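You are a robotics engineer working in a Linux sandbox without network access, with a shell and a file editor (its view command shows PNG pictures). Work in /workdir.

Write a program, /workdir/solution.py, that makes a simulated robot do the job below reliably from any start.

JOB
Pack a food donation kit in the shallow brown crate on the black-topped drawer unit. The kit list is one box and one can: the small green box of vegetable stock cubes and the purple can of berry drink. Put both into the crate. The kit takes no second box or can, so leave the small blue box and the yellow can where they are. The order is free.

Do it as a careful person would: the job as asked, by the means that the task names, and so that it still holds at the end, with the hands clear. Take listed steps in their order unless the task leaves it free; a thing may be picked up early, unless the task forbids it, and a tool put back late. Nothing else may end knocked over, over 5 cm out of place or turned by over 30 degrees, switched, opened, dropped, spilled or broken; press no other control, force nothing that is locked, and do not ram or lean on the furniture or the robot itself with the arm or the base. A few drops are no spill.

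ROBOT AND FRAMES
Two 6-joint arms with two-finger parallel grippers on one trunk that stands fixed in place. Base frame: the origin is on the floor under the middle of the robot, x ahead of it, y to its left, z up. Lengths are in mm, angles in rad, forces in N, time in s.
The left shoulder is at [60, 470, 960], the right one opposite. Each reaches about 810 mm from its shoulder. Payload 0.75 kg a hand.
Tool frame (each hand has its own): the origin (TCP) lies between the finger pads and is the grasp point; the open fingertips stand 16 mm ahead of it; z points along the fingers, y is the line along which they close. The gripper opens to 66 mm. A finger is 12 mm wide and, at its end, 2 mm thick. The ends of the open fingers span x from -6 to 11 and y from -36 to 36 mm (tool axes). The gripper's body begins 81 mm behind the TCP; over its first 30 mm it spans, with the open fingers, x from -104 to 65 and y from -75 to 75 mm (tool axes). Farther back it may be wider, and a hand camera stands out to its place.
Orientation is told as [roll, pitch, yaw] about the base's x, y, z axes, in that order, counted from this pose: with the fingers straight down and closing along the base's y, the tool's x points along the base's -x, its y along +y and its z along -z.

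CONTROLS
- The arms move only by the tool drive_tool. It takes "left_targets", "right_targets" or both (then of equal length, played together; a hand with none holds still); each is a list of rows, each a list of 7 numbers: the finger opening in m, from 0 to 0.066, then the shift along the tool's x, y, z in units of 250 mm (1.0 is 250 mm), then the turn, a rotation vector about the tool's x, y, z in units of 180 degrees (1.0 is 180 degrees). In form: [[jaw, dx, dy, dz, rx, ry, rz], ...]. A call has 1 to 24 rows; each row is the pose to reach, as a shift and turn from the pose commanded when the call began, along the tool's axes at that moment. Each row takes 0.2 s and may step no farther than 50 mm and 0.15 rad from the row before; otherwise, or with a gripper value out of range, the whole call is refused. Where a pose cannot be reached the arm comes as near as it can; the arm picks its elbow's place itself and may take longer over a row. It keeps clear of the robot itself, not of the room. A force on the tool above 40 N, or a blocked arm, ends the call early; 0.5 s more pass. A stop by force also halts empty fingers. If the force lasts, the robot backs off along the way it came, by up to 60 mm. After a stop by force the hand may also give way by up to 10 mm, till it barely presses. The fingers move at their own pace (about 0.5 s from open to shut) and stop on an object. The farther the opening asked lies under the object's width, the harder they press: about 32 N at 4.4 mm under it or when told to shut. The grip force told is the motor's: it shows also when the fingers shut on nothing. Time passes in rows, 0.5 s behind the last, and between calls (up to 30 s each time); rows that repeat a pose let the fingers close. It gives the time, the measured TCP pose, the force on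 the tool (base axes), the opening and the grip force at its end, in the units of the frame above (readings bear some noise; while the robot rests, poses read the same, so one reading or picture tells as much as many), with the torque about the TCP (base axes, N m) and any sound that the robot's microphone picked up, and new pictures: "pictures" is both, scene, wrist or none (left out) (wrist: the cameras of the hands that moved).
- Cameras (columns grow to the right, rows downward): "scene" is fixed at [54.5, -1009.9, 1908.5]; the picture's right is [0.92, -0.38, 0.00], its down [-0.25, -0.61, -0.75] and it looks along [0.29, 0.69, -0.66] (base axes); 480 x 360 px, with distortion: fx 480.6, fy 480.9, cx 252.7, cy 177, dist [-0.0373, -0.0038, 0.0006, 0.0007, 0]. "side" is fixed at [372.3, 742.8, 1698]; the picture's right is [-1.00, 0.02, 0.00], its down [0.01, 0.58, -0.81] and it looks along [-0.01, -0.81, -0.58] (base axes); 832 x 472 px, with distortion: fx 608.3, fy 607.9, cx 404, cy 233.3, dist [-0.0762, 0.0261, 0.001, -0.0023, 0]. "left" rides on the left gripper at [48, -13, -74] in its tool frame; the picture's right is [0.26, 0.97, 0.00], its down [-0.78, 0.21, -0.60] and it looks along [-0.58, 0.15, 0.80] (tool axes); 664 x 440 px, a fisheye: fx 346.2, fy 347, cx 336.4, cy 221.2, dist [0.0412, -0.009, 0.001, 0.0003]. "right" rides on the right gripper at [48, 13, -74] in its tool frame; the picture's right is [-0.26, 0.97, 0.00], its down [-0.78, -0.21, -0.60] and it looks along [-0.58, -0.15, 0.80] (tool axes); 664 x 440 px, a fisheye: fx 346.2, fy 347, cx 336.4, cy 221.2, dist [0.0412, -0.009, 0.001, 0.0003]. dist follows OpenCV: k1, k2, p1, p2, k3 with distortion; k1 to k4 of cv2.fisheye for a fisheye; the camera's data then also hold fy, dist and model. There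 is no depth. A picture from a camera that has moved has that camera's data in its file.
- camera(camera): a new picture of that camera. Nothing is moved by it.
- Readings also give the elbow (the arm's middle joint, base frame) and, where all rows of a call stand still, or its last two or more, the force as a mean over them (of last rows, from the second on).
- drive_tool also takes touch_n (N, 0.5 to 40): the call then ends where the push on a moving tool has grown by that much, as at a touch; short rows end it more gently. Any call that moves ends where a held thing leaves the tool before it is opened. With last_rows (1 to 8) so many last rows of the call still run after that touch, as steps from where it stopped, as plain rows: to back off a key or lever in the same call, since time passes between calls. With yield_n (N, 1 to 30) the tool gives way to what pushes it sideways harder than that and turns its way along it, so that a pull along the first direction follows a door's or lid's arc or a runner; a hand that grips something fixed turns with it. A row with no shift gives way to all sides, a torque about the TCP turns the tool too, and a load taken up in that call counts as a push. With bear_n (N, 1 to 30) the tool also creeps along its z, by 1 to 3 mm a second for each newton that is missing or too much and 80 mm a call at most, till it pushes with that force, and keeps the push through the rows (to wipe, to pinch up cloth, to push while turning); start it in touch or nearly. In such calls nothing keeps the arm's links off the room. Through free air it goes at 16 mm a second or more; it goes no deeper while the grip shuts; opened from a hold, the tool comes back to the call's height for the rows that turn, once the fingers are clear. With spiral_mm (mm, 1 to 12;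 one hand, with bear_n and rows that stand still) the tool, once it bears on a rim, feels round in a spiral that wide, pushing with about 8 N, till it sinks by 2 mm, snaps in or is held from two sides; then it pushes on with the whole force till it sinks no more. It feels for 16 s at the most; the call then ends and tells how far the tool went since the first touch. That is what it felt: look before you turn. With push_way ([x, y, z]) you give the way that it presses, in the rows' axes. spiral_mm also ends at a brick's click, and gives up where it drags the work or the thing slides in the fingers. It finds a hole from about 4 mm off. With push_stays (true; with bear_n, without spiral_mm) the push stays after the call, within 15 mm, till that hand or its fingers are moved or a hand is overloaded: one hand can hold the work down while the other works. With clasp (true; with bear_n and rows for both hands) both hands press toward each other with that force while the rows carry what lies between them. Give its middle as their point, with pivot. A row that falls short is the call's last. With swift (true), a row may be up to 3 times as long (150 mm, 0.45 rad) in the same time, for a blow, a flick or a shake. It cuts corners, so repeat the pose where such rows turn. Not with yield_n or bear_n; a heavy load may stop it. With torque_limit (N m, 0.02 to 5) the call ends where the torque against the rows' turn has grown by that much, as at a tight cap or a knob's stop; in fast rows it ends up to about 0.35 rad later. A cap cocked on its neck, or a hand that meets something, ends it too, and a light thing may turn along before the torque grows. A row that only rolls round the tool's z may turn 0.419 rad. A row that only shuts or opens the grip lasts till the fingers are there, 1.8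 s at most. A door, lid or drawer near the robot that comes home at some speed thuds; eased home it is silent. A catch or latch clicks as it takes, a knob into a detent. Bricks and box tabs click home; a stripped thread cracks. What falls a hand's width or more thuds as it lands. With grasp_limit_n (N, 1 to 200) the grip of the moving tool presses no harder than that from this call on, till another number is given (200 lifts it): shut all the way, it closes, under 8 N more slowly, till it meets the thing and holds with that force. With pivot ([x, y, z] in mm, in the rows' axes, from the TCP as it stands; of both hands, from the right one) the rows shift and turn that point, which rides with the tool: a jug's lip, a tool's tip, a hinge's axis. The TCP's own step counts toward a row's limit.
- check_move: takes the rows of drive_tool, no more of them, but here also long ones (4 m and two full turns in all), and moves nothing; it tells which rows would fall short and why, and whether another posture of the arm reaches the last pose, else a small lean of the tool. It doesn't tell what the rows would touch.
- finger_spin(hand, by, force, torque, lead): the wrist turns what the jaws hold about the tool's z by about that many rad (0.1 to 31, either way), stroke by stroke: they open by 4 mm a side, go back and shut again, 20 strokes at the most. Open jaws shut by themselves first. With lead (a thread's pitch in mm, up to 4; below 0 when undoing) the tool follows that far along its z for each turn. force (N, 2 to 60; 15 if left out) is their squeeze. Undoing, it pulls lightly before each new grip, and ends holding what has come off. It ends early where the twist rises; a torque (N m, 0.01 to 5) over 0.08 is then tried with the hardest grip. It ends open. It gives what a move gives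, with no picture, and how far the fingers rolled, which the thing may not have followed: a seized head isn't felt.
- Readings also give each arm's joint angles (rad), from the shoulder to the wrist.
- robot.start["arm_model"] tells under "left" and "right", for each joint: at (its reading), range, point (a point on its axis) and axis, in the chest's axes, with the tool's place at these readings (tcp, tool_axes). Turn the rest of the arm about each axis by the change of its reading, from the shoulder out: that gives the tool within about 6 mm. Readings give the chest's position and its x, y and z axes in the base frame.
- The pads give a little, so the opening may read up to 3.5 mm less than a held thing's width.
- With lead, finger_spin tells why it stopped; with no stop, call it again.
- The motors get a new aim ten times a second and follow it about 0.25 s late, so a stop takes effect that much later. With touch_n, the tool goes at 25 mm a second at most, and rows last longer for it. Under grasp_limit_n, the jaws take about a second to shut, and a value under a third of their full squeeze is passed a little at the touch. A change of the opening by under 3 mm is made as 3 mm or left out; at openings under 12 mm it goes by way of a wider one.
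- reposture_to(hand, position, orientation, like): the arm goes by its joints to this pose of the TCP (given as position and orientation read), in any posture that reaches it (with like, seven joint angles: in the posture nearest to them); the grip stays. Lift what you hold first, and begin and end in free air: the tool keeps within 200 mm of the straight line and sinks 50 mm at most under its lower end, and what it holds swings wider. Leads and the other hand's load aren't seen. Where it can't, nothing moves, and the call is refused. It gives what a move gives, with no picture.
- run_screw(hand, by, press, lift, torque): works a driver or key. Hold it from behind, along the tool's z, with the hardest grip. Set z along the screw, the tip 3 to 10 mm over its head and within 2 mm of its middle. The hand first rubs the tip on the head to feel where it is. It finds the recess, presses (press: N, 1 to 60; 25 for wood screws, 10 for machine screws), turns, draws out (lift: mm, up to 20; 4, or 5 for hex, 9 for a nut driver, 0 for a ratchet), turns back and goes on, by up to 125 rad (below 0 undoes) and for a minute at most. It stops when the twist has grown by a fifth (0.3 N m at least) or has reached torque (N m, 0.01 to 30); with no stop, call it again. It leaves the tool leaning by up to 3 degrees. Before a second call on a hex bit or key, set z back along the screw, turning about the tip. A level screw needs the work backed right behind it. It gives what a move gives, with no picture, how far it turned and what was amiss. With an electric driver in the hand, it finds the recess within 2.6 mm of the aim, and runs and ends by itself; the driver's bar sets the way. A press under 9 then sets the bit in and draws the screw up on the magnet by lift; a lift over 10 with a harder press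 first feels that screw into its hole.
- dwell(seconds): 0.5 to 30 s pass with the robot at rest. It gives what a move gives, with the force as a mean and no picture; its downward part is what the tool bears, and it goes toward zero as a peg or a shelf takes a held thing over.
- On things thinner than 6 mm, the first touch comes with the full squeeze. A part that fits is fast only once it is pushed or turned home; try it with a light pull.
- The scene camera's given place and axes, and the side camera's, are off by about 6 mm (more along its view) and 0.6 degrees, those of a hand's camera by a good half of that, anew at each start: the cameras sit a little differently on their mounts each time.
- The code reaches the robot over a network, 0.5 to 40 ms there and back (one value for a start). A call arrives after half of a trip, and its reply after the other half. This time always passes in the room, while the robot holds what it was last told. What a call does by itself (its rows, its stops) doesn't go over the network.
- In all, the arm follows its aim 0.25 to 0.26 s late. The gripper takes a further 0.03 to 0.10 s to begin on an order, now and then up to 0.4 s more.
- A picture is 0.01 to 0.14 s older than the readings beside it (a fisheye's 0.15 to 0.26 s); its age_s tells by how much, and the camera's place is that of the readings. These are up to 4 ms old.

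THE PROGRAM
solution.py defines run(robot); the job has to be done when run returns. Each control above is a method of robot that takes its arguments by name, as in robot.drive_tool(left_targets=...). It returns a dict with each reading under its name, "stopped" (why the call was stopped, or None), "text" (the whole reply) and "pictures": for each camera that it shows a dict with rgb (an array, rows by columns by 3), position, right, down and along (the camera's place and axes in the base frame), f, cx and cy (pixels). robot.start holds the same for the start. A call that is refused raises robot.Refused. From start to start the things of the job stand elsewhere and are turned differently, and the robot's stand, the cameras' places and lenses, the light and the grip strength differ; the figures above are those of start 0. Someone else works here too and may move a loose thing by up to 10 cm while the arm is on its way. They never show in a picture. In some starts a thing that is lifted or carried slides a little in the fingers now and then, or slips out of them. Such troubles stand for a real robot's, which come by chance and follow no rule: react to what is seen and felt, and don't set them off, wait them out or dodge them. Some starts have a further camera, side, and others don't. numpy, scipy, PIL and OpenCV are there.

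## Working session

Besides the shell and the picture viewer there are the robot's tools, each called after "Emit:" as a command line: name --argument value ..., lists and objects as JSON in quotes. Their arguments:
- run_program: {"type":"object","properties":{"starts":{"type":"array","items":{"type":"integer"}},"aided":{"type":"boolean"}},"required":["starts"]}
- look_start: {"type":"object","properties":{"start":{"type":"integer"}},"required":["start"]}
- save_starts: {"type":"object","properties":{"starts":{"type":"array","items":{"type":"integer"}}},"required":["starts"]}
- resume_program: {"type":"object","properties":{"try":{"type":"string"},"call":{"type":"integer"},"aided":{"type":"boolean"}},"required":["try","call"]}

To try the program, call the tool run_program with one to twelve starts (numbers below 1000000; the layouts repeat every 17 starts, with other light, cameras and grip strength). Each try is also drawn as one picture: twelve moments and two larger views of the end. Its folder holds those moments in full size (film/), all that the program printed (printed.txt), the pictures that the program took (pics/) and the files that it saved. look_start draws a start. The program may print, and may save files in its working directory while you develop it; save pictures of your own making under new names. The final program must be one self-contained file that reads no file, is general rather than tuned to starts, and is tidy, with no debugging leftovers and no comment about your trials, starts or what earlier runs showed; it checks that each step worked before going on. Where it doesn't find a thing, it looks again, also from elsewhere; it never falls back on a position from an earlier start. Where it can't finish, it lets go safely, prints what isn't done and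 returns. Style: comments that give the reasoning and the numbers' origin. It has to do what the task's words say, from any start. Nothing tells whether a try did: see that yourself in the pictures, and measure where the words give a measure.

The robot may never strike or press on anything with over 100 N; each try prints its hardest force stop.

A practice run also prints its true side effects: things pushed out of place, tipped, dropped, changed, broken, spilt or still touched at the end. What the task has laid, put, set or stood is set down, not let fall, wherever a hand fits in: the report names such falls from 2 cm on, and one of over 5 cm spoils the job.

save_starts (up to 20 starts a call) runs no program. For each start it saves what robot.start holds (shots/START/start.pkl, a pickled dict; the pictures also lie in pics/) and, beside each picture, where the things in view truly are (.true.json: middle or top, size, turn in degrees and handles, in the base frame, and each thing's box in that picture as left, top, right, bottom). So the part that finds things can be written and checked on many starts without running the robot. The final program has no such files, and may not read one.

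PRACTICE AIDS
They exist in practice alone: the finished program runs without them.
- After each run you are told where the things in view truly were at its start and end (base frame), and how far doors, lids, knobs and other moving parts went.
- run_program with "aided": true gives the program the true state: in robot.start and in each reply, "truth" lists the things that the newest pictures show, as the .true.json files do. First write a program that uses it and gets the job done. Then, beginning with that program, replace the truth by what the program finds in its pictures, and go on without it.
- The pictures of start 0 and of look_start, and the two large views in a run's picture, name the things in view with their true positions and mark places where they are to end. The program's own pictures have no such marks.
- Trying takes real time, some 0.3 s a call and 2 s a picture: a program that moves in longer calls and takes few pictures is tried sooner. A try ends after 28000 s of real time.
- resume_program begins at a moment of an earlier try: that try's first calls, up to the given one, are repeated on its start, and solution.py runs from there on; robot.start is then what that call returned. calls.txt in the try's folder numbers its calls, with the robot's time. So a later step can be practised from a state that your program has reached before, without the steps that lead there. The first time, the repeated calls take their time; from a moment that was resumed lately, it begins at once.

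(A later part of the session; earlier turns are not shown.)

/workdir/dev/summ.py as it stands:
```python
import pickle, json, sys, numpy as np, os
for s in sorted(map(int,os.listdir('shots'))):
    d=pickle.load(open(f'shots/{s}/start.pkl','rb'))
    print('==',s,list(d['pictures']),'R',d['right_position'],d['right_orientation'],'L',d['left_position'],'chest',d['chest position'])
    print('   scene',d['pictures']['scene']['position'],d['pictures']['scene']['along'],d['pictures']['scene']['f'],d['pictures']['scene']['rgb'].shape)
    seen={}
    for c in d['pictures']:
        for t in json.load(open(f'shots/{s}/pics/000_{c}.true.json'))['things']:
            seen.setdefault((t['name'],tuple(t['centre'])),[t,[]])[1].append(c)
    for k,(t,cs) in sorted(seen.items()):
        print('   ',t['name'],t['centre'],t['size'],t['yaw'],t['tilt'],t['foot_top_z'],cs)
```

View /workdir/dev/m1.png

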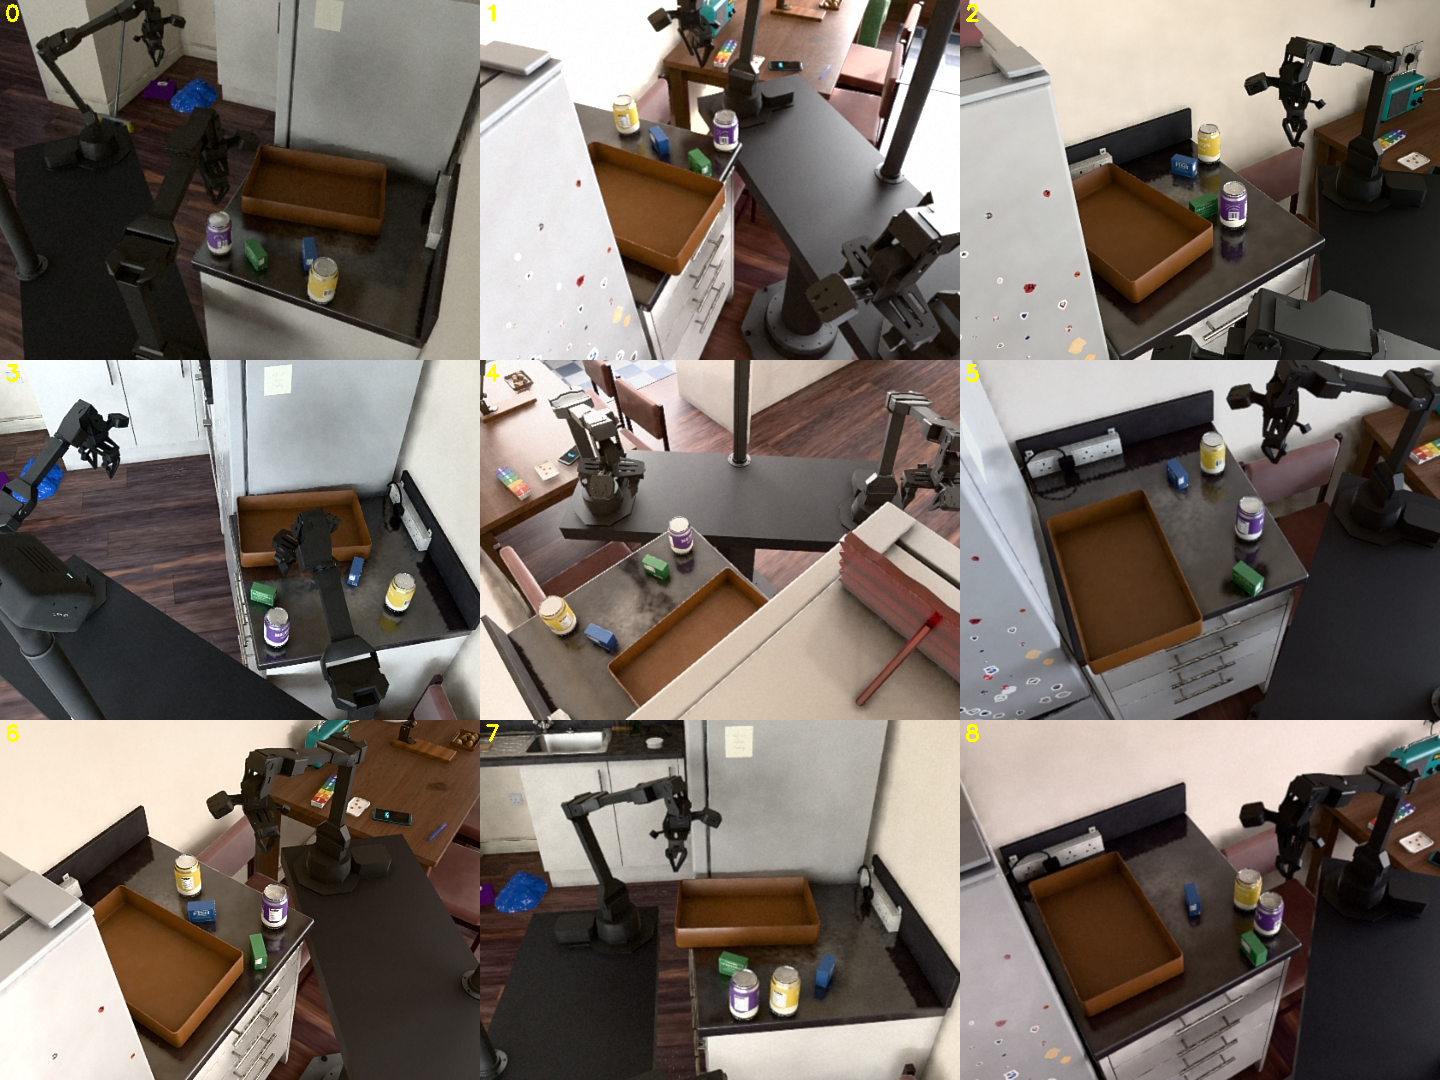

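View /workdir/dev/m2.png

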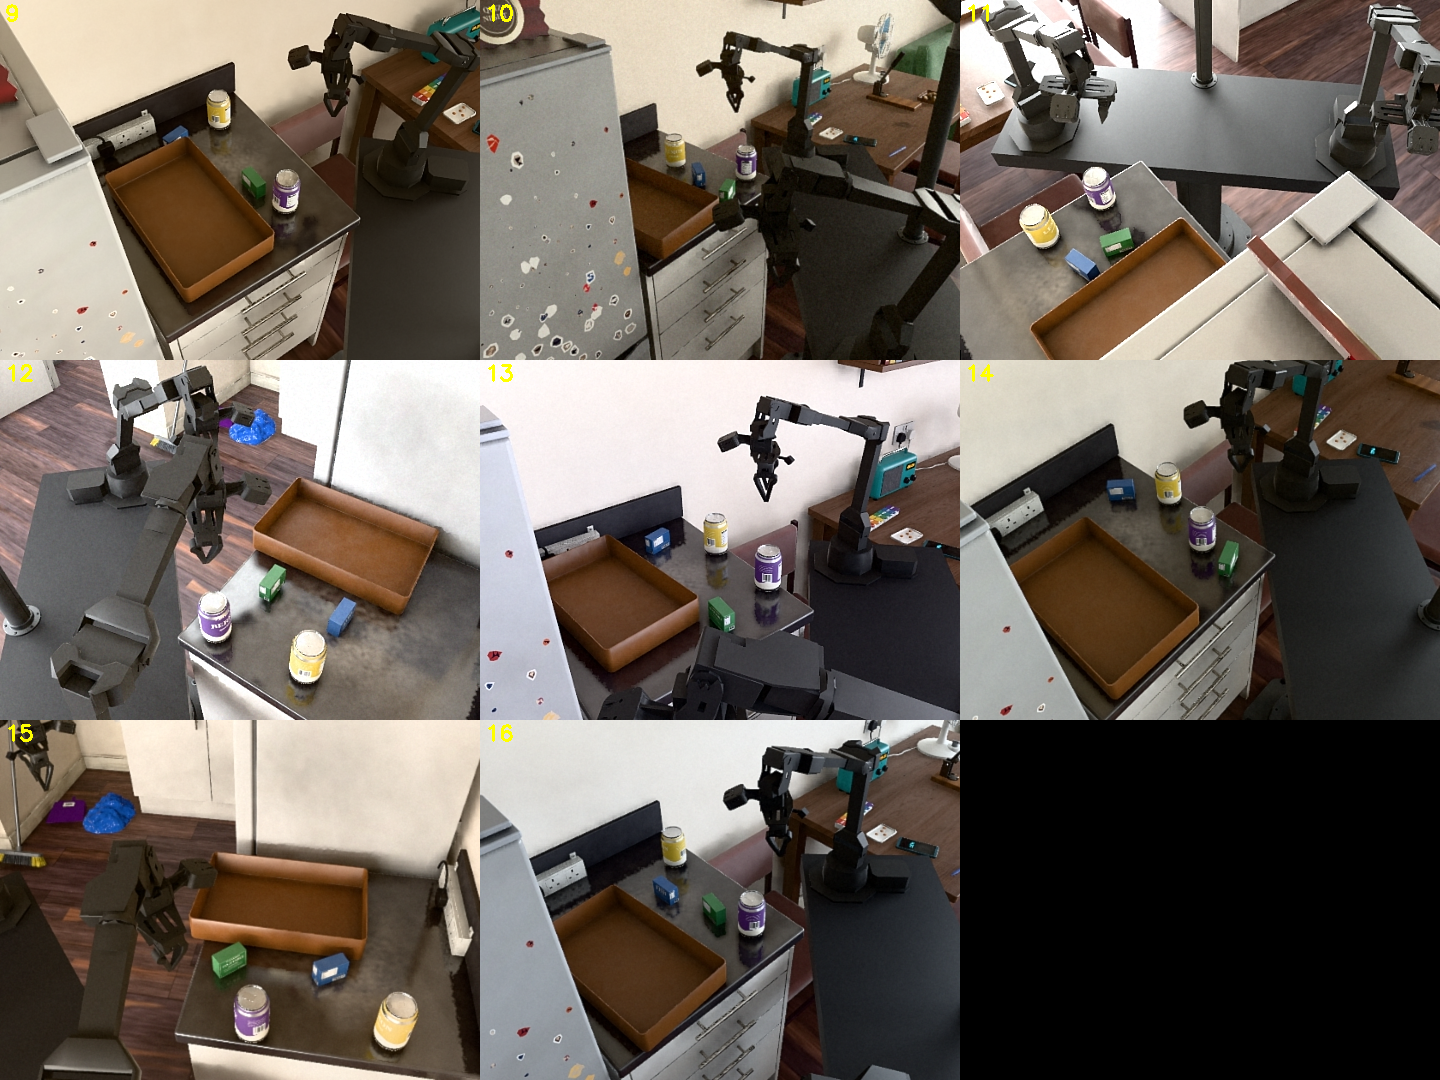

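View /workdir/dev/m3.png

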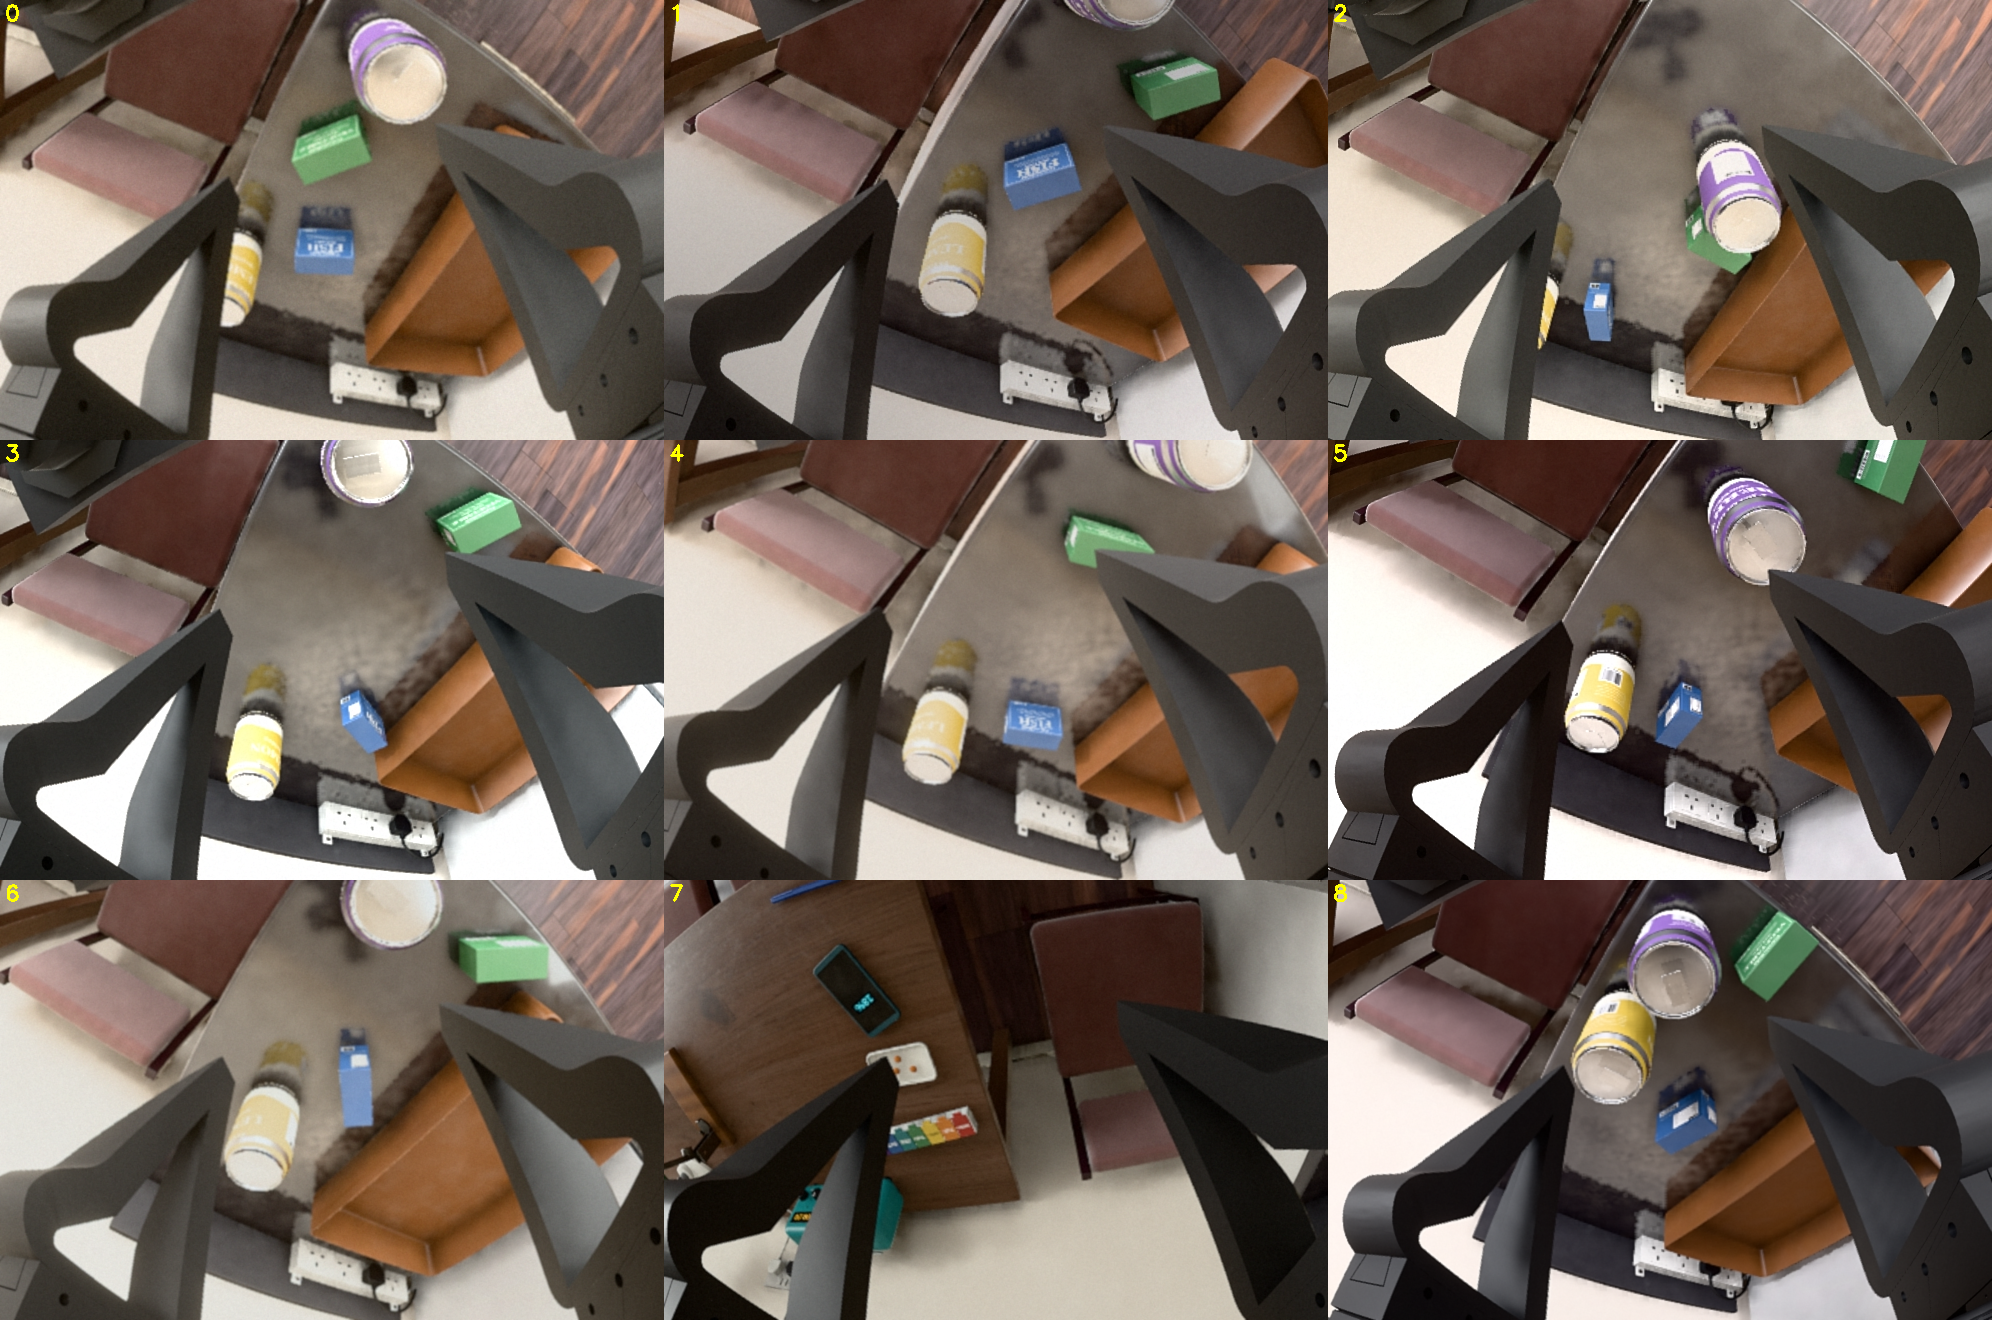

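```bash
cd /workdir; sed -i "s/t\['size'\],t\['yaw'\],t\['tilt'\],t\['foot_top_z'\],cs)/{a:b for a,b in t.items() if a not in ('name','centre','box')},[c[:2] for c in cs])/; s/tuple(t\['centre'\])/tuple(t.get('centre',()))/; s/t\['name'\],t\['centre'\],{/t['name'],t.get('centre'),{/" dev/summ.py; python3 dev/summ.py | sed -n '50,200p' | cut -c1-230
```

```text
    top kitchen drawer [521.0, -186.0, 784.0] {'handles': [[362.0, -28.0, 817.0]], 'moves': 'slides', 'axis': [-0.71, 0.71, 0.0], 'now': 0.0, 'shut_open': [0.0, 400.0]} ['sc', 'ri', 'le', 'si']
== 7 ['scene', 'right', 'left', 'side'] R [300.4, -469.8, 1158.0] [0.002, 0.007, -0.002] L [256.0, 331.2, 1163.6] chest [-0.0, -0.3, 960.1]
   scene [ 287.9 -735.3 1786.1] [ 0.0836  0.8147 -0.5738] 480.6 (360, 480, 3)
    drink can [398.0, 44.0, 962.0] {'size': [66.0, 66.0, 115.0], 'yaw': 117.0, 'tilt': 0, 'foot_top_z': [905.0, 1020.0]} ['sc', 'ri', 'le', 'si']
    drink can [494.0, 45.0, 962.0] {'size': [66.0, 66.0, 115.0], 'yaw': 101.0, 'tilt': 0, 'foot_top_z': [905.0, 1020.0]} ['sc', 'ri', 'le', 'si']
    onion tray [446.0, 406.0, 940.0] {'size': [250.0, 400.0, 70.0], 'yaw': -94.0, 'tilt': 0, 'foot_top_z': [905.0, 975.0]} ['sc', 'ri', 'le', 'si']
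    sticky note [445.0, 586.0, 1385.0] {'size': [75.0, 85.0, 0.0], 'yaw': 0.0, 'tilt': 90, 'foot_top_z': [1342.0, 1428.0]} ['sc', 'ri', 'le', 'si']
    stock cube box [388.0, 183.0, 930.0] {'size': [70.0, 30.0, 50.0], 'yaw': -30.0, 'tilt': 0, 'foot_top_z': [905.0, 955.0]} ['sc', 'ri', 'le', 'si']
    stock cube box [621.0, 139.0, 930.0] {'size': [70.0, 30.0, 50.0], 'yaw': 57.0, 'tilt': 0, 'foot_top_z': [905.0, 955.0]} ['sc', 'ri', 'le', 'si']
== 8 ['scene', 'right', 'left', 'side'] R [279.1, -217.9, 1161.9] [-0.007, 0.009, 0.002] L [300.0, 470.3, 1158.4] chest [0.1, 0.0, 959.8]
   scene [ 278.1  540.  1911.8] [ 0.152  -0.6313 -0.7605] 480.6 (360, 480, 3)
    drink can [303.0, -221.0, 962.0] {'size': [66.0, 66.0, 115.0], 'yaw': 98.0, 'tilt': 0, 'foot_top_z': [905.0, 1020.0]} ['sc', 'ri', 'le', 'si']
    drink can [369.0, -288.0, 962.0] {'size': [66.0, 66.0, 115.0], 'yaw': 135.0, 'tilt': 0, 'foot_top_z': [905.0, 1020.0]} ['sc', 'ri', 'le', 'si']
    onion tray [700.0, -103.0, 940.0] {'size': [250.0, 400.0, 70.0], 'yaw': -136.0, 'tilt': 0, 'foot_top_z': [905.0, 975.0]} ['sc', 'ri', 'le', 'si']
    stock cube box [324.0, -134.0, 930.0] {'size': [70.0, 30.0, 50.0], 'yaw': -46.0, 'tilt': 0, 'foot_top_z': [905.0, 955.0]} ['sc', 'ri', 'le', 'si']
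    stock cube box [509.0, -250.0, 930.0] {'size': [70.0, 30.0, 50.0], 'yaw': 117.0, 'tilt': 0, 'foot_top_z': [905.0, 955.0]} ['sc', 'ri', 'le', 'si']
== 9 ['scene', 'right', 'left', 'side'] R [289.7, -362.7, 1163.1] [-0.003, 0.003, 0.0] L [299.9, 470.4, 1159.5] chest [0.1, 0.1, 959.9]
   scene [ 321.5  522.5 1916.4] [ 0.1196 -0.6328 -0.765 ] 480.6 (360, 480, 3)
    drink can [371.0, -230.0, 962.0] {'size': [66.0, 66.0, 115.0], 'yaw': -2.0, 'tilt': 0, 'foot_top_z': [905.0, 1020.0]} ['sc', 'ri', 'le', 'si']
    drink can [606.0, -495.0, 962.0] {'size': [66.0, 66.0, 115.0], 'yaw': 34.0, 'tilt': 0, 'foot_top_z': [905.0, 1020.0]} ['sc', 'ri', 'le', 'si']
    onion tray [606.0, -140.0, 940.0] {'size': [250.0, 400.0, 70.0], 'yaw': 47.0, 'tilt': 0, 'foot_top_z': [905.0, 975.0]} ['sc', 'ri', 'le', 'si']
    stock cube box [461.0, -273.0, 930.0] {'size': [70.0, 30.0, 50.0], 'yaw': -45.0, 'tilt': 0, 'foot_top_z': [905.0, 955.0]} ['sc', 'ri', 'le', 'si']
    stock cube box [708.0, -385.0, 930.0] {'size': [70.0, 30.0, 50.0], 'yaw': 58.0, 'tilt': 0, 'foot_top_z': [905.0, 955.0]} ['sc', 'ri', 'le', 'si']
== 10 ['scene', 'right', 'left', 'side'] R [315.1, -276.0, 1162.7] [-0.005, 0.005, 0.0] L [300.2, 470.1, 1159.6] chest [0.0, 0.0, 960.1]
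   scene [ 430.9 1110.7 1744.6] [-0.0601 -0.8546 -0.5157] 480.6 (360, 480, 3)
    drink can [280.0, -249.0, 962.0] {'size': [66.0, 66.0, 115.0], 'yaw': -45.0, 'tilt': 0, 'foot_top_z': [905.0, 1020.0]} ['sc', 'ri', 'le', 'si']
    drink can [513.0, -346.0, 962.0] {'size': [66.0, 66.0, 115.0], 'yaw': 174.0, 'tilt': 0, 'foot_top_z': [905.0, 1020.0]} ['sc', 'ri', 'le', 'si']
    onion tray [607.0, -76.0, 940.0] {'size': [250.0, 400.0, 70.0], 'yaw': -131.0, 'tilt': 0, 'foot_top_z': [905.0, 975.0]} ['sc', 'ri', 'le', 'si']
    stock cube box [349.0, -136.0, 930.0] {'size': [70.0, 30.0, 50.0], 'yaw': 67.0, 'tilt': 0, 'foot_top_z': [905.0, 955.0]} ['sc', 'ri', 'le', 'si']
    stock cube box [436.0, -249.0, 930.0] {'size': [70.0, 30.0, 50.0], 'yaw': 103.0, 'tilt': 0, 'foot_top_z': [905.0, 955.0]} ['sc', 'ri', 'le', 'si']
    top kitchen drawer [521.0, -186.0, 784.0] {'handles': [[362.0, -28.0, 817.0]], 'moves': 'slides', 'axis': [-0.71, 0.71, 0.0], 'now': 0.0, 'shut_open': [0.0, 400.0]} ['sc', 'ri', 'le', 'si']
== 11 ['scene', 'right', 'left', 'side'] R [294.2, -196.9, 1161.5] [-0.007, 0.009, 0.002] L [300.3, 470.6, 1158.7] chest [-0.3, 0.0, 959.9]
   scene [ 947.8  149.2 1886.5] [-0.5753 -0.0667 -0.8153] 452.8 (360, 480, 3)
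    drink can [354.0, -194.0, 962.0] {'size': [66.0, 66.0, 115.0], 'yaw': -79.0, 'tilt': 0, 'foot_top_z': [905.0, 1020.0]} ['sc', 'ri', 'le', 'si']
    drink can [473.0, -306.0, 962.0] {'size': [66.0, 66.0, 115.0], 'yaw': -168.0, 'tilt': 0, 'foot_top_z': [905.0, 1020.0]} ['sc', 'ri', 'le', 'si']
    onion tray [646.0, -23.0, 940.0] {'size': [250.0, 400.0, 70.0], 'yaw': -133.0, 'tilt': 0, 'foot_top_z': [905.0, 975.0]} ['sc', 'ri', 'le', 'si']
    stock cube box [477.0, -126.0, 930.0] {'size': [70.0, 30.0, 50.0], 'yaw': -63.0, 'tilt': 0, 'foot_top_z': [905.0, 955.0]} ['sc', 'ri', 'le', 'si']
    stock cube box [544.0, -192.0, 930.0] {'size': [70.0, 30.0, 50.0], 'yaw': -118.0, 'tilt': 0, 'foot_top_z': [905.0, 955.0]} ['sc', 'ri', 'le', 'si']
== 12 ['scene', 'right', 'left', 'side'] R [255.7, -137.4, 1162.6] [-0.005, 0.005, 0.002] L [277.3, 87.3, 1161.4] chest [0.0, -0.1, 959.8]
   scene [ 239.  -674.3 1732.5] [ 0.1371  0.6861 -0.7145] 429.6 (360, 480, 3)
    drink can [258.0, -166.0, 962.0] {'size': [66.0, 66.0, 115.0], 'yaw': 41.0, 'tilt': 0, 'foot_top_z': [905.0, 1020.0]} ['sc', 'ri', 'le', 'si']
    drink can [423.0, -293.0, 962.0] {'size': [66.0, 66.0, 115.0], 'yaw': -166.0, 'tilt': 0, 'foot_top_z': [905.0, 1020.0]} ['sc', 'ri', 'le', 'si']
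    onion tray [612.0, 18.0, 940.0] {'size': [250.0, 400.0, 70.0], 'yaw': -133.0, 'tilt': 0, 'foot_top_z': [905.0, 975.0]} ['sc', 'ri', 'le', 'si']
    stock cube box [404.0, -76.0, 930.0] {'size': [70.0, 30.0, 50.0], 'yaw': -135.0, 'tilt': 0, 'foot_top_z': [905.0, 955.0]} ['sc', 'ri', 'le', 'si']
    stock cube box [530.0, -198.0, 930.0] {'size': [70.0, 30.0, 50.0], 'yaw': 43.0, 'tilt': 0, 'foot_top_z': [905.0, 955.0]} ['sc', 'ri', 'le', 'si']
== 13 ['scene', 'right', 'left', 'side'] R [307.6, -283.8, 1162.4] [-0.007, 0.007, 0.001] L [300.5, 470.4, 1158.7] chest [-0.0, 0.1, 959.9]
   scene [ 242.7  763.5 1658.7] [ 0.1179 -0.8454 -0.521 ] 480.6 (360, 480, 3)
    drink can [291.0, -236.0, 962.0] {'size': [66.0, 66.0, 115.0], 'yaw': 39.0, 'tilt': 0, 'foot_top_z': [905.0, 1020.0]} ['sc', 'ri', 'le', 'si']
    drink can [450.0, -386.0, 962.0] {'size': [66.0, 66.0, 115.0], 'yaw': 23.0, 'tilt': 0, 'foot_top_z': [905.0, 1020.0]} ['sc', 'ri', 'le', 'si']
    onion tray [671.0, -117.0, 940.0] {'size': [250.0, 400.0, 70.0], 'yaw': -129.0, 'tilt': 0, 'foot_top_z': [905.0, 975.0]} ['sc', 'ri', 'le', 'si']
    stock cube box [389.0, -86.0, 930.0] {'size': [70.0, 30.0, 50.0], 'yaw': 131.0, 'tilt': 0, 'foot_top_z': [905.0, 955.0]} ['sc', 'ri', 'le', 'si']
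    stock cube box [622.0, -389.0, 930.0] {'size': [70.0, 30.0, 50.0], 'yaw': 59.0, 'tilt': 0, 'foot_top_z': [905.0, 955.0]} ['sc', 'ri', 'le', 'si']
== 14 ['scene', 'right', 'left', 'side'] R [268.2, -231.7, 1162.3] [-0.009, 0.005, 0.002] L [300.5, 470.2, 1159.2] chest [-0.0, -0.0, 960.1]
   scene [ 381.8  592.  1836.7] [-0.0386 -0.6666 -0.7444] 480.6 (360, 480, 3)
    drink can [354.0, -202.0, 962.0] {'size': [66.0, 66.0, 115.0], 'yaw': 33.0, 'tilt': 0, 'foot_top_z': [905.0, 1020.0]} ['sc', 'ri', 'le', 'si']
    drink can [437.0, -373.0, 962.0] {'size': [66.0, 66.0, 115.0], 'yaw': 40.0, 'tilt': 0, 'foot_top_z': [905.0, 1020.0]} ['sc', 'ri', 'le', 'si']
    onion tray [596.0, -30.0, 940.0] {'size': [250.0, 400.0, 70.0], 'yaw': 44.0, 'tilt': 0, 'foot_top_z': [905.0, 975.0]} ['sc', 'ri', 'le', 'si']
    stock cube box [294.0, -134.0, 930.0] {'size': [70.0, 30.0, 50.0], 'yaw': 68.0, 'tilt': 0, 'foot_top_z': [905.0, 955.0]} ['sc', 'ri', 'le', 'si']
    stock cube box [571.0, -398.0, 930.0] {'size': [70.0, 30.0, 50.0], 'yaw': 1.0, 'tilt': 0, 'foot_top_z': [905.0, 955.0]} ['sc', 'ri', 'le', 'si']
== 15 ['scene', 'right', 'left', 'side'] R [282.9, -213.2, 1162.7] [-0.005, 0.007, 0.0] L [300.2, 470.2, 1158.3] chest [0.1, -0.0, 960.1]
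   scene [ 101.8 -713.1 1754.7] [ 0.4251  0.5979 -0.6795] 480.6 (360, 480, 3)
    drink can [406.0, -283.0, 962.0] {'size': [66.0, 66.0, 115.0], 'yaw': -150.0, 'tilt': 0, 'foot_top_z': [905.0, 1020.0]} ['sc', 'ri', 'le', 'si']
    drink can [615.0, -454.0, 962.0] {'size': [66.0, 66.0, 115.0], 'yaw': -123.0, 'tilt': 0, 'foot_top_z': [905.0, 1020.0]} ['sc', 'ri', 'le', 'si']
    onion tray [660.0, -54.0, 940.0] {'size': [250.0, 400.0, 70.0], 'yaw': 44.0, 'tilt': 0, 'foot_top_z': [905.0, 975.0]} ['sc', 'ri', 'le', 'si']
    stock cube box [460.0, -123.0, 930.0] {'size': [70.0, 30.0, 50.0], 'yaw': -1.0, 'tilt': 0, 'foot_top_z': [905.0, 955.0]} ['sc', 'ri', 'le', 'si']
    stock cube box [621.0, -272.0, 930.0] {'size': [70.0, 30.0, 50.0], 'yaw': 166.0, 'tilt': 0, 'foot_top_z': [905.0, 955.0]} ['sc', 'ri', 'le', 'si']
== 16 ['scene', 'right', 'left', 'side'] R [287.5, -207.4, 1162.4] [-0.007, 0.005, 0.0] L [300.3, 470.0, 1158.6] chest [-0.0, -0.1, 960.1]
   scene [ 363.8  658.2 1789.1] [ 0.0206 -0.7363 -0.6763] 480.6 (360, 480, 3)
    drink can [344.0, -183.0, 962.0] {'size': [66.0, 66.0, 115.0], 'yaw': 54.0, 'tilt': 0, 'foot_top_z': [905.0, 1020.0]} ['sc', 'ri', 'le', 'si']
    drink can [568.0, -453.0, 962.0] {'size': [66.0, 66.0, 115.0], 'yaw': 101.0, 'tilt': 0, 'foot_top_z': [905.0, 1020.0]} ['sc', 'ri', 'le', 'si']
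    onion tray [630.0, -56.0, 940.0] {'size': [250.0, 400.0, 70.0], 'yaw': 50.0, 'tilt': 0, 'foot_top_z': [905.0, 975.0]} ['sc', 'ri', 'le', 'si']
    stock cube box [441.0, -235.0, 930.0] {'size': [70.0, 30.0, 50.0], 'yaw': -56.0, 'tilt': 0, 'foot_top_z': [905.0, 955.0]} ['sc', 'ri', 'le', 'si']
    stock cube box [576.0, -305.0, 930.0] {'size': [70.0, 30.0, 50.0], 'yaw': 137.0, 'tilt': 0, 'foot_top_z': [905.0, 955.0]} ['sc', 'ri', 'le', 'si']
```

```bash
cd /workdir; cat > dev/crop.py <<'E'
import pickle, json, numpy as np, cv2
ims=[]
for s in range(17):
    d=pickle.load(open(f'shots/{s}/start.pkl','rb'))
    for c in ['side']:
        if c not in d['pictures']: continue
        for t in json.load(open(f'shots/{s}/pics/000_{c}.true.json'))['things']:
            if t['name']=='drink can':
                l,tp,r,b=t['box']; cx,cy=(l+r)//2,(tp+b)//2
                im=cv2.getRectSubPix(d['pictures'][c]['rgb'][:,:,::-1].copy(),(60,80),(cx,cy))
                ims.append(cv2.resize(im,None,fx=4,fy=4,interpolation=cv2.INTER_CUBIC))
ims=ims[:24]
cv2.imwrite('dev/c.png',np.vstack([np.hstack(ims[i:i+8]) for i in range(0,24,8)]))
E
python3 dev/crop.py
```

```text
(no output)
```

View /workdir/dev/c.png

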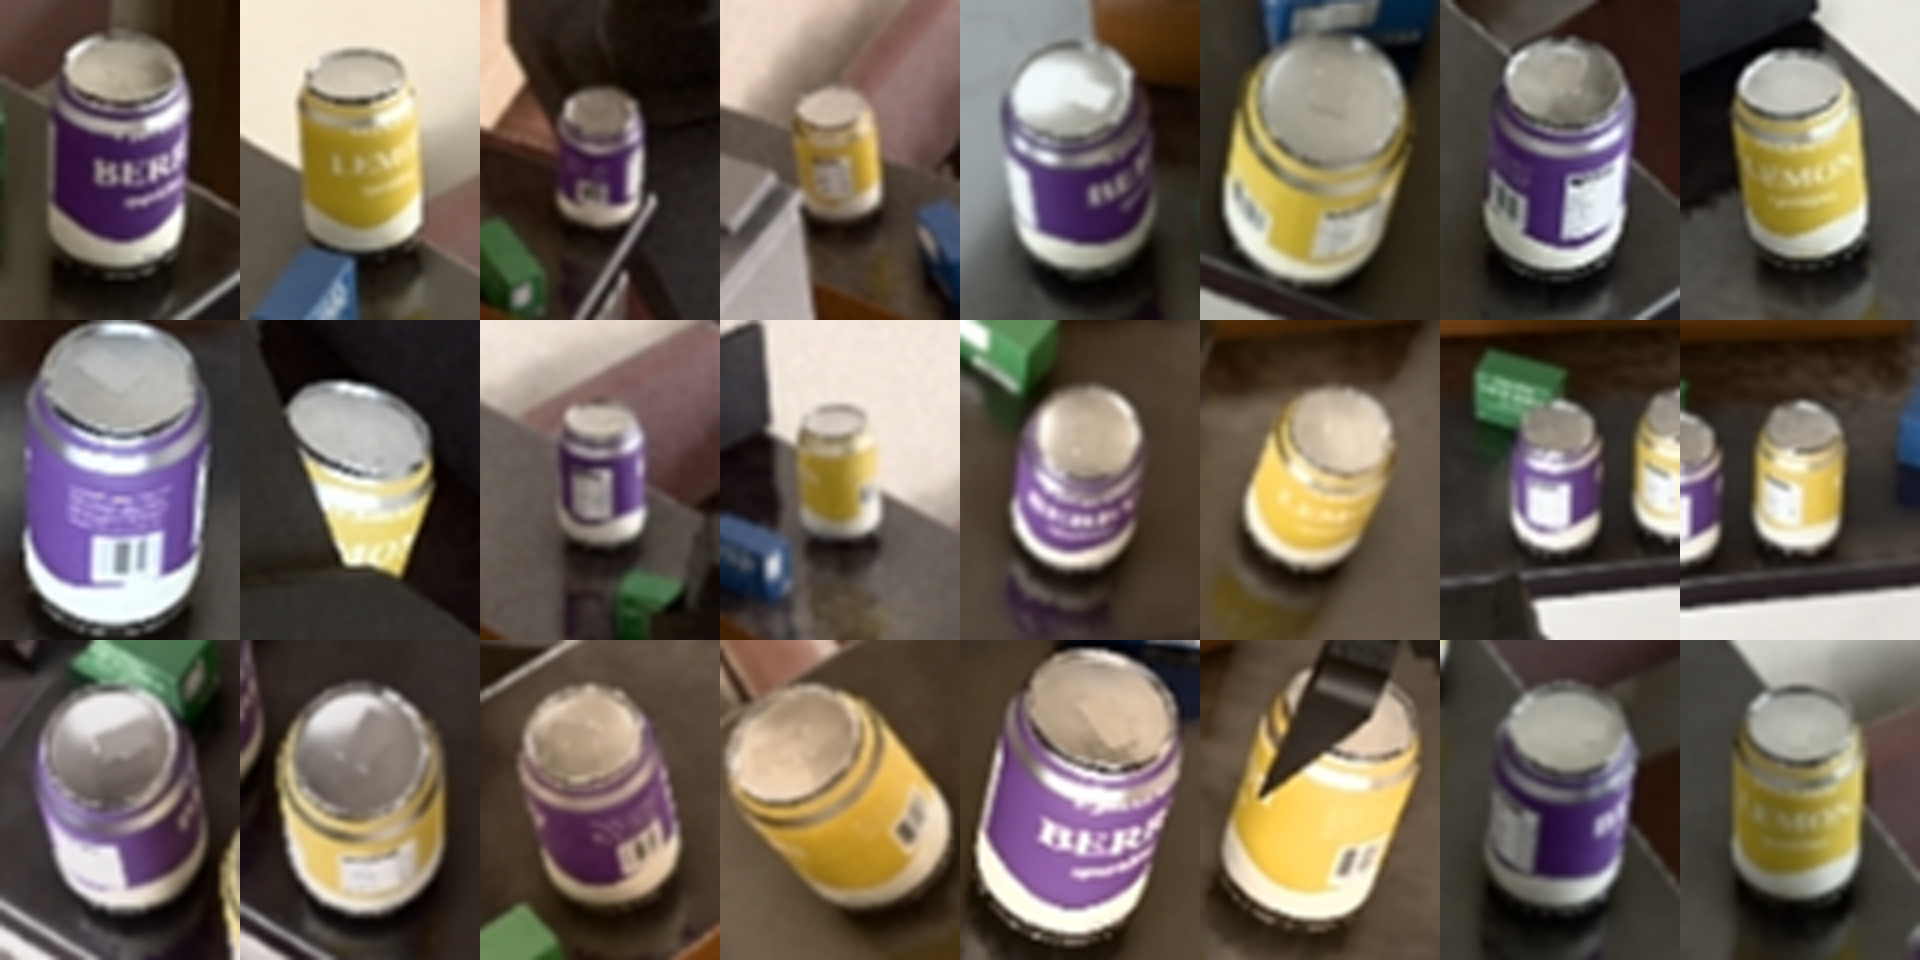

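```bash
cd /workdir; cat > dev/base.py <<'E'
import pickle, time, os
import numpy as np, cv2
from scipy.spatial.transform import Rotation as Rot
np.set_printoptions(precision=1, suppress=True, linewidth=200)
DOWN = np.diag([-1.0, 1.0, -1.0])
def rpy_to_R(o): return Rot.from_euler('xyz', o).as_matrix() @ DOWN
def tool_R(heading, tilt):
    return Rot.from_euler('yz', [-tilt, heading]).as_matrix() @ DOWN
LOG=[]
class Arm:
    def __init__(s, robot, side):
        s.robot=robot; s.side=side; s.jaw=0.066; s.read(robot.start); s.Rc=s.R.copy(); s.pc=s.p.copy()
        s.sh=np.array([60,470 if side=='left' else -470,960.])
    def read(s,r,tag=''):
        s.r=r
        s.p=np.array(r[s.side+'_position'],float); s.R=rpy_to_R(r[s.side+'_orientation'])
        s.w=r[s.side+'_grip_width']; s.F=np.array(r[s.side+'_wrist_force']); s.q=np.array(r[s.side+'_joint angles'])
        LOG.append((tag,r))
    def rel(s,dp,dR,step=40,rstep=0.12,jaw=None,hold=0,tag='',**kw):
        if jaw is not None: s.jaw=jaw
        rv=Rot.from_matrix(dR).as_rotvec()
        n=max(1,int(np.ceil(np.linalg.norm(dp)/step)),int(np.ceil(np.linalg.norm(rv)/rstep)))
        calls=int(np.ceil(n/(24-hold))); n=int(np.ceil(n/calls))
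        for c in range(calls):
            a=s.Rc.T@dp/calls/250; b=s.Rc.T@rv/calls/np.pi
            rows=[[s.jaw,*(a*k/n),*(b*k/n)] for k in range(1,n+1)]; rows+= [rows[-1]]*hold
            r=s.robot.drive_tool(**{s.side+'_targets':[[float(v) for v in row] for row in rows]},**kw)
            s.pc=s.pc+dp/calls; s.Rc=Rot.from_rotvec(rv/calls).as_matrix()@s.Rc
            s.read(r,tag)
            if r['stopped']: print('  STOP',r['stopped']); break
        s.show(tag)
        return r
    def show(s,tag=''):
        print(f"{tag:10s} t={s.r['t']:.1f} p={s.p} lag={s.p-s.pc} rlag={np.degrees(Rot.from_matrix(s.R@s.Rc.T).as_rotvec())} F={s.F} w={s.w} g={s.r[s.side+'_gripper_force']} q={[round(v,2) for v in s.q.tolist()]}")
    def go(s,p,R,it=1,**kw):
        for i in range(it):
            r=s.rel(np.array(p)-s.p,R@s.R.T,**kw)
            if r['stopped'] or (np.linalg.norm(p-s.p)<1.0): break
        return r
    def grip(s,jaw,n=4,**kw): return s.rel(np.zeros(3),np.eye(3),jaw=jaw,hold=n-1,**kw)
    def pic(s,cam=None,tag='pic'):
        r=s.robot.camera(camera=cam or s.side); LOG.append((tag,r)); return r
def things(r): 
    t=r['truth']
    return t['things'] if isinstance(t,dict) else t
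def save():
    pickle.dump(LOG,open('log.pkl','wb'))
E
cat dev/base.py > solution.py; cat >> solution.py <<'E'
def run(robot):
    try: go(robot)
    finally: save()
def go(robot):
    print(os.getcwd(), type(robot.start['truth']), str(robot.start['truth'])[:300])
    a=Arm(robot,'right')
    cans=[t for t in things(robot.start) if t['name']=='drink can']
    c=np.array(min(cans,key=lambda t:np.hypot(*(np.array(t['centre'])-a.sh)[:2]))['centre']); c[2]=1020
    h=np.arctan2(*(c-a.sh)[1::-1])
    R=tool_R(h,0)
    for dz in (120,70,40):
        a.go(c+[0,0,dz],R,it=3,tag=f'dz{dz}'); r=a.pic()
    print(r.keys()); print(r['text']); print(a.r['text'])
    for dz in (13,9,5,1,-3,-7):
        a.go(c+[0,0,dz],R,it=3,tag=f'dz{dz}',step=10,touch_n=10); a.pic()
        a.grip(0.0,n=7,grasp_limit_n=10,tag='shut'); r=a.pic()
        print([t for t in things(r) if t['name']=='drink can'])
        a.grip(0.066,tag='open')
    a.go(c+[0,0,60],R); a.pic()
E
```

```text
(no output)
```

Emit:
run_program --starts '[0]' --aided true

```text
start 0: the program ran to its end; ended at 44 s after 50 calls; force stops 0; side effects: none; picture: runs/002_start0/film.png
truly, at the start (base frame, mm): stock cube box middle [369.0, -260.0, 930.0], turned -84.0 degrees; onion tray middle [629.0, -98.0, 940.0], turned 54.0 degrees; drink can middle [295.0, -186.0, 962.0], turned -146.0 degrees; stock cube box middle [500.0, -310.0, 930.0], turned -110.0 degrees; drink can middle [475.0, -423.0, 962.0], turned -143.0 degrees
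truly, at the end (base frame, mm): stock cube box middle [369.0, -260.0, 930.0], turned -84.0 degrees; onion tray middle [629.0, -98.0, 940.0], turned 54.0 degrees; drink can middle [291.0, -185.0, 962.0], turned -143.0 degrees; stock cube box middle [500.0, -310.0, 930.0], turned -110.0 degrees; drink can middle [475.0, -423.0, 962.0], turned -143.0 degrees; top kitchen drawer middle [556.0, -151.0, 784.0], slid to 0.0 (shut 0.0, open 400.0)
truly, parts that move: top kitchen drawer slides from 0 (shut) to 400 (open) mm: 0 at the start, 0 to 0 on the way, 0 at the end; second kitchen drawer slides from 0 (shut) to 400 (open) mm: 0 at the start, 0 to 0 on the way, 0 at the end
1.45, -0.0]
[{'name': 'drink can', 'centre': [295.0, -186.0, 963.0], 'size': [66.0, 66.0, 115.0], 'yaw': -146.0, 'tilt': 0, 'foot_top_z': [905.0, 1020.0]}, {'name': 'drink can', 'centre': [475.0, -423.0, 962.0], 'size': [66.0, 66.0, 115.0], 'yaw': -143.0, 'tilt': 0, 'foot_top_z': [905.0, 1020.0]}]
open       t=33.5 p=[ 294.7 -186.5 1020. ] lag=[ 0.1 -2.   0.8] rlag=[ 0.1 -0.1 -0.1] F=[-2.3 -0.8  3.9] w=65.1 g=9.5 q=[0.88, 0.04, 0.0, 1.66, 0.0, 1.45, -0.0]
  STOP stopped in row 1 (right hand): the force on the tool changed by as much as was asked; the commanded pose now lies on the row's line, as far along as the tool got
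dz-3       t=34.6 p=[ 294.9 -186.4 1020. ] lag=[-0.  -2.4  3.8] rlag=[ 0.1 -0.  -0.2] F=[-2.9 -4.9 -3.9] w=65.9 g=0.0 q=[0.88, 0.04, 0.0, 1.66, 0.0, 1.45, 0.0]
shut       t=36.8 p=[ 294.1 -187.  1020.4] lag=[-0.8 -3.   4.2] rlag=[-0.1  0.2  0.2] F=[-7.5 -8.3 -0.2] w=65.1 g=8.3 q=[0.88, 0.04, 0.0, 1.66, 0.0, 1.45, -0.01]
[{'name': 'drink can', 'centre': [294.0, -186.0, 963.0], 'size': [66.0, 66.0, 115.0], 'yaw': -145.0, 'tilt': 1, 'foot_top_z': [905.0, 1021.0]}, {'name': 'drink can', 'centre': [475.0, -423.0, 962.0], 'size': [66.0, 66.0, 115.0], 'yaw': -143.0, 'tilt': 0, 'foot_top_z': [905.0, 1020.0]}]
open       t=38.6 p=[ 294.2 -186.9 1020.4] lag=[-0.7 -2.9  4.2] rlag=[-0.2  0.2  0.2] F=[2.  0.6 1.3] w=65.1 g=8.4 q=[0.88, 0.04, 0.0, 1.66, 0.0, 1.45, -0.01]
  STOP stopped in row 1 (right hand): the force on the tool changed by as much as was asked; the commanded pose now lies on the row's line, as far along as the tool got
dz-7       t=39.7 p=[ 294.6 -186.4 1020.1] lag=[-1.1 -3.3 11.3] rlag=[-0.4  0.2  0.3] F=[-1.6 -0.9 -2.6] w=65.1 g=8.6 q=[0.88, 0.04, 0.0, 1.66, -0.0, 1.45, -0.0]
shut       t=41.7 p=[ 294.6 -186.5 1020.1] lag=[-1.1 -3.4 11.3] rlag=[-0.4  0.2  0.3] F=[-0.9  0.8 -0.3] w=65.1 g=8.7 q=[0.88, 0.04, 0.0, 1.66, -0.0, 1.45, -0.0]
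[{'name': 'drink can', 'centre': [294.0, -186.0, 963.0], 'size': [66.0, 66.0, 115.0], 'yaw': -145.0, 'tilt': 1, 'foot_top_z': [905.0, 1021.0]}, {'name': 'drink can', 'centre': [475.0, -423.0, 962.0], 'size': [66.0, 66.0, 115.0], 'yaw': -143.0, 'tilt': 0, 'foot_top_z': [905.0, 1020.0]}]
open       t=43.0 p=[ 294.6 -186.5 1020.1] lag=[-1.1 -3.4 11.3] rlag=[-0.4  0.2  0.3] F=[-0.5  0.5  0. ] w=65.1 g=8.7 q=[0.88, 0.04, 0.0, 1.66, -0.0, 1.45, -0.0]
           t=44.5 p=[ 295.  -185.3 1077. ] lag=[-1.1 -2.7  8.3] rlag=[-0.7  0.4  0.4] F=[-5.5 -5.8 -8.7] w=65.9 g=0.0 q=[0.88, 0.04, 0.0, 1.47, 0.0, 1.64, -0.0]
```

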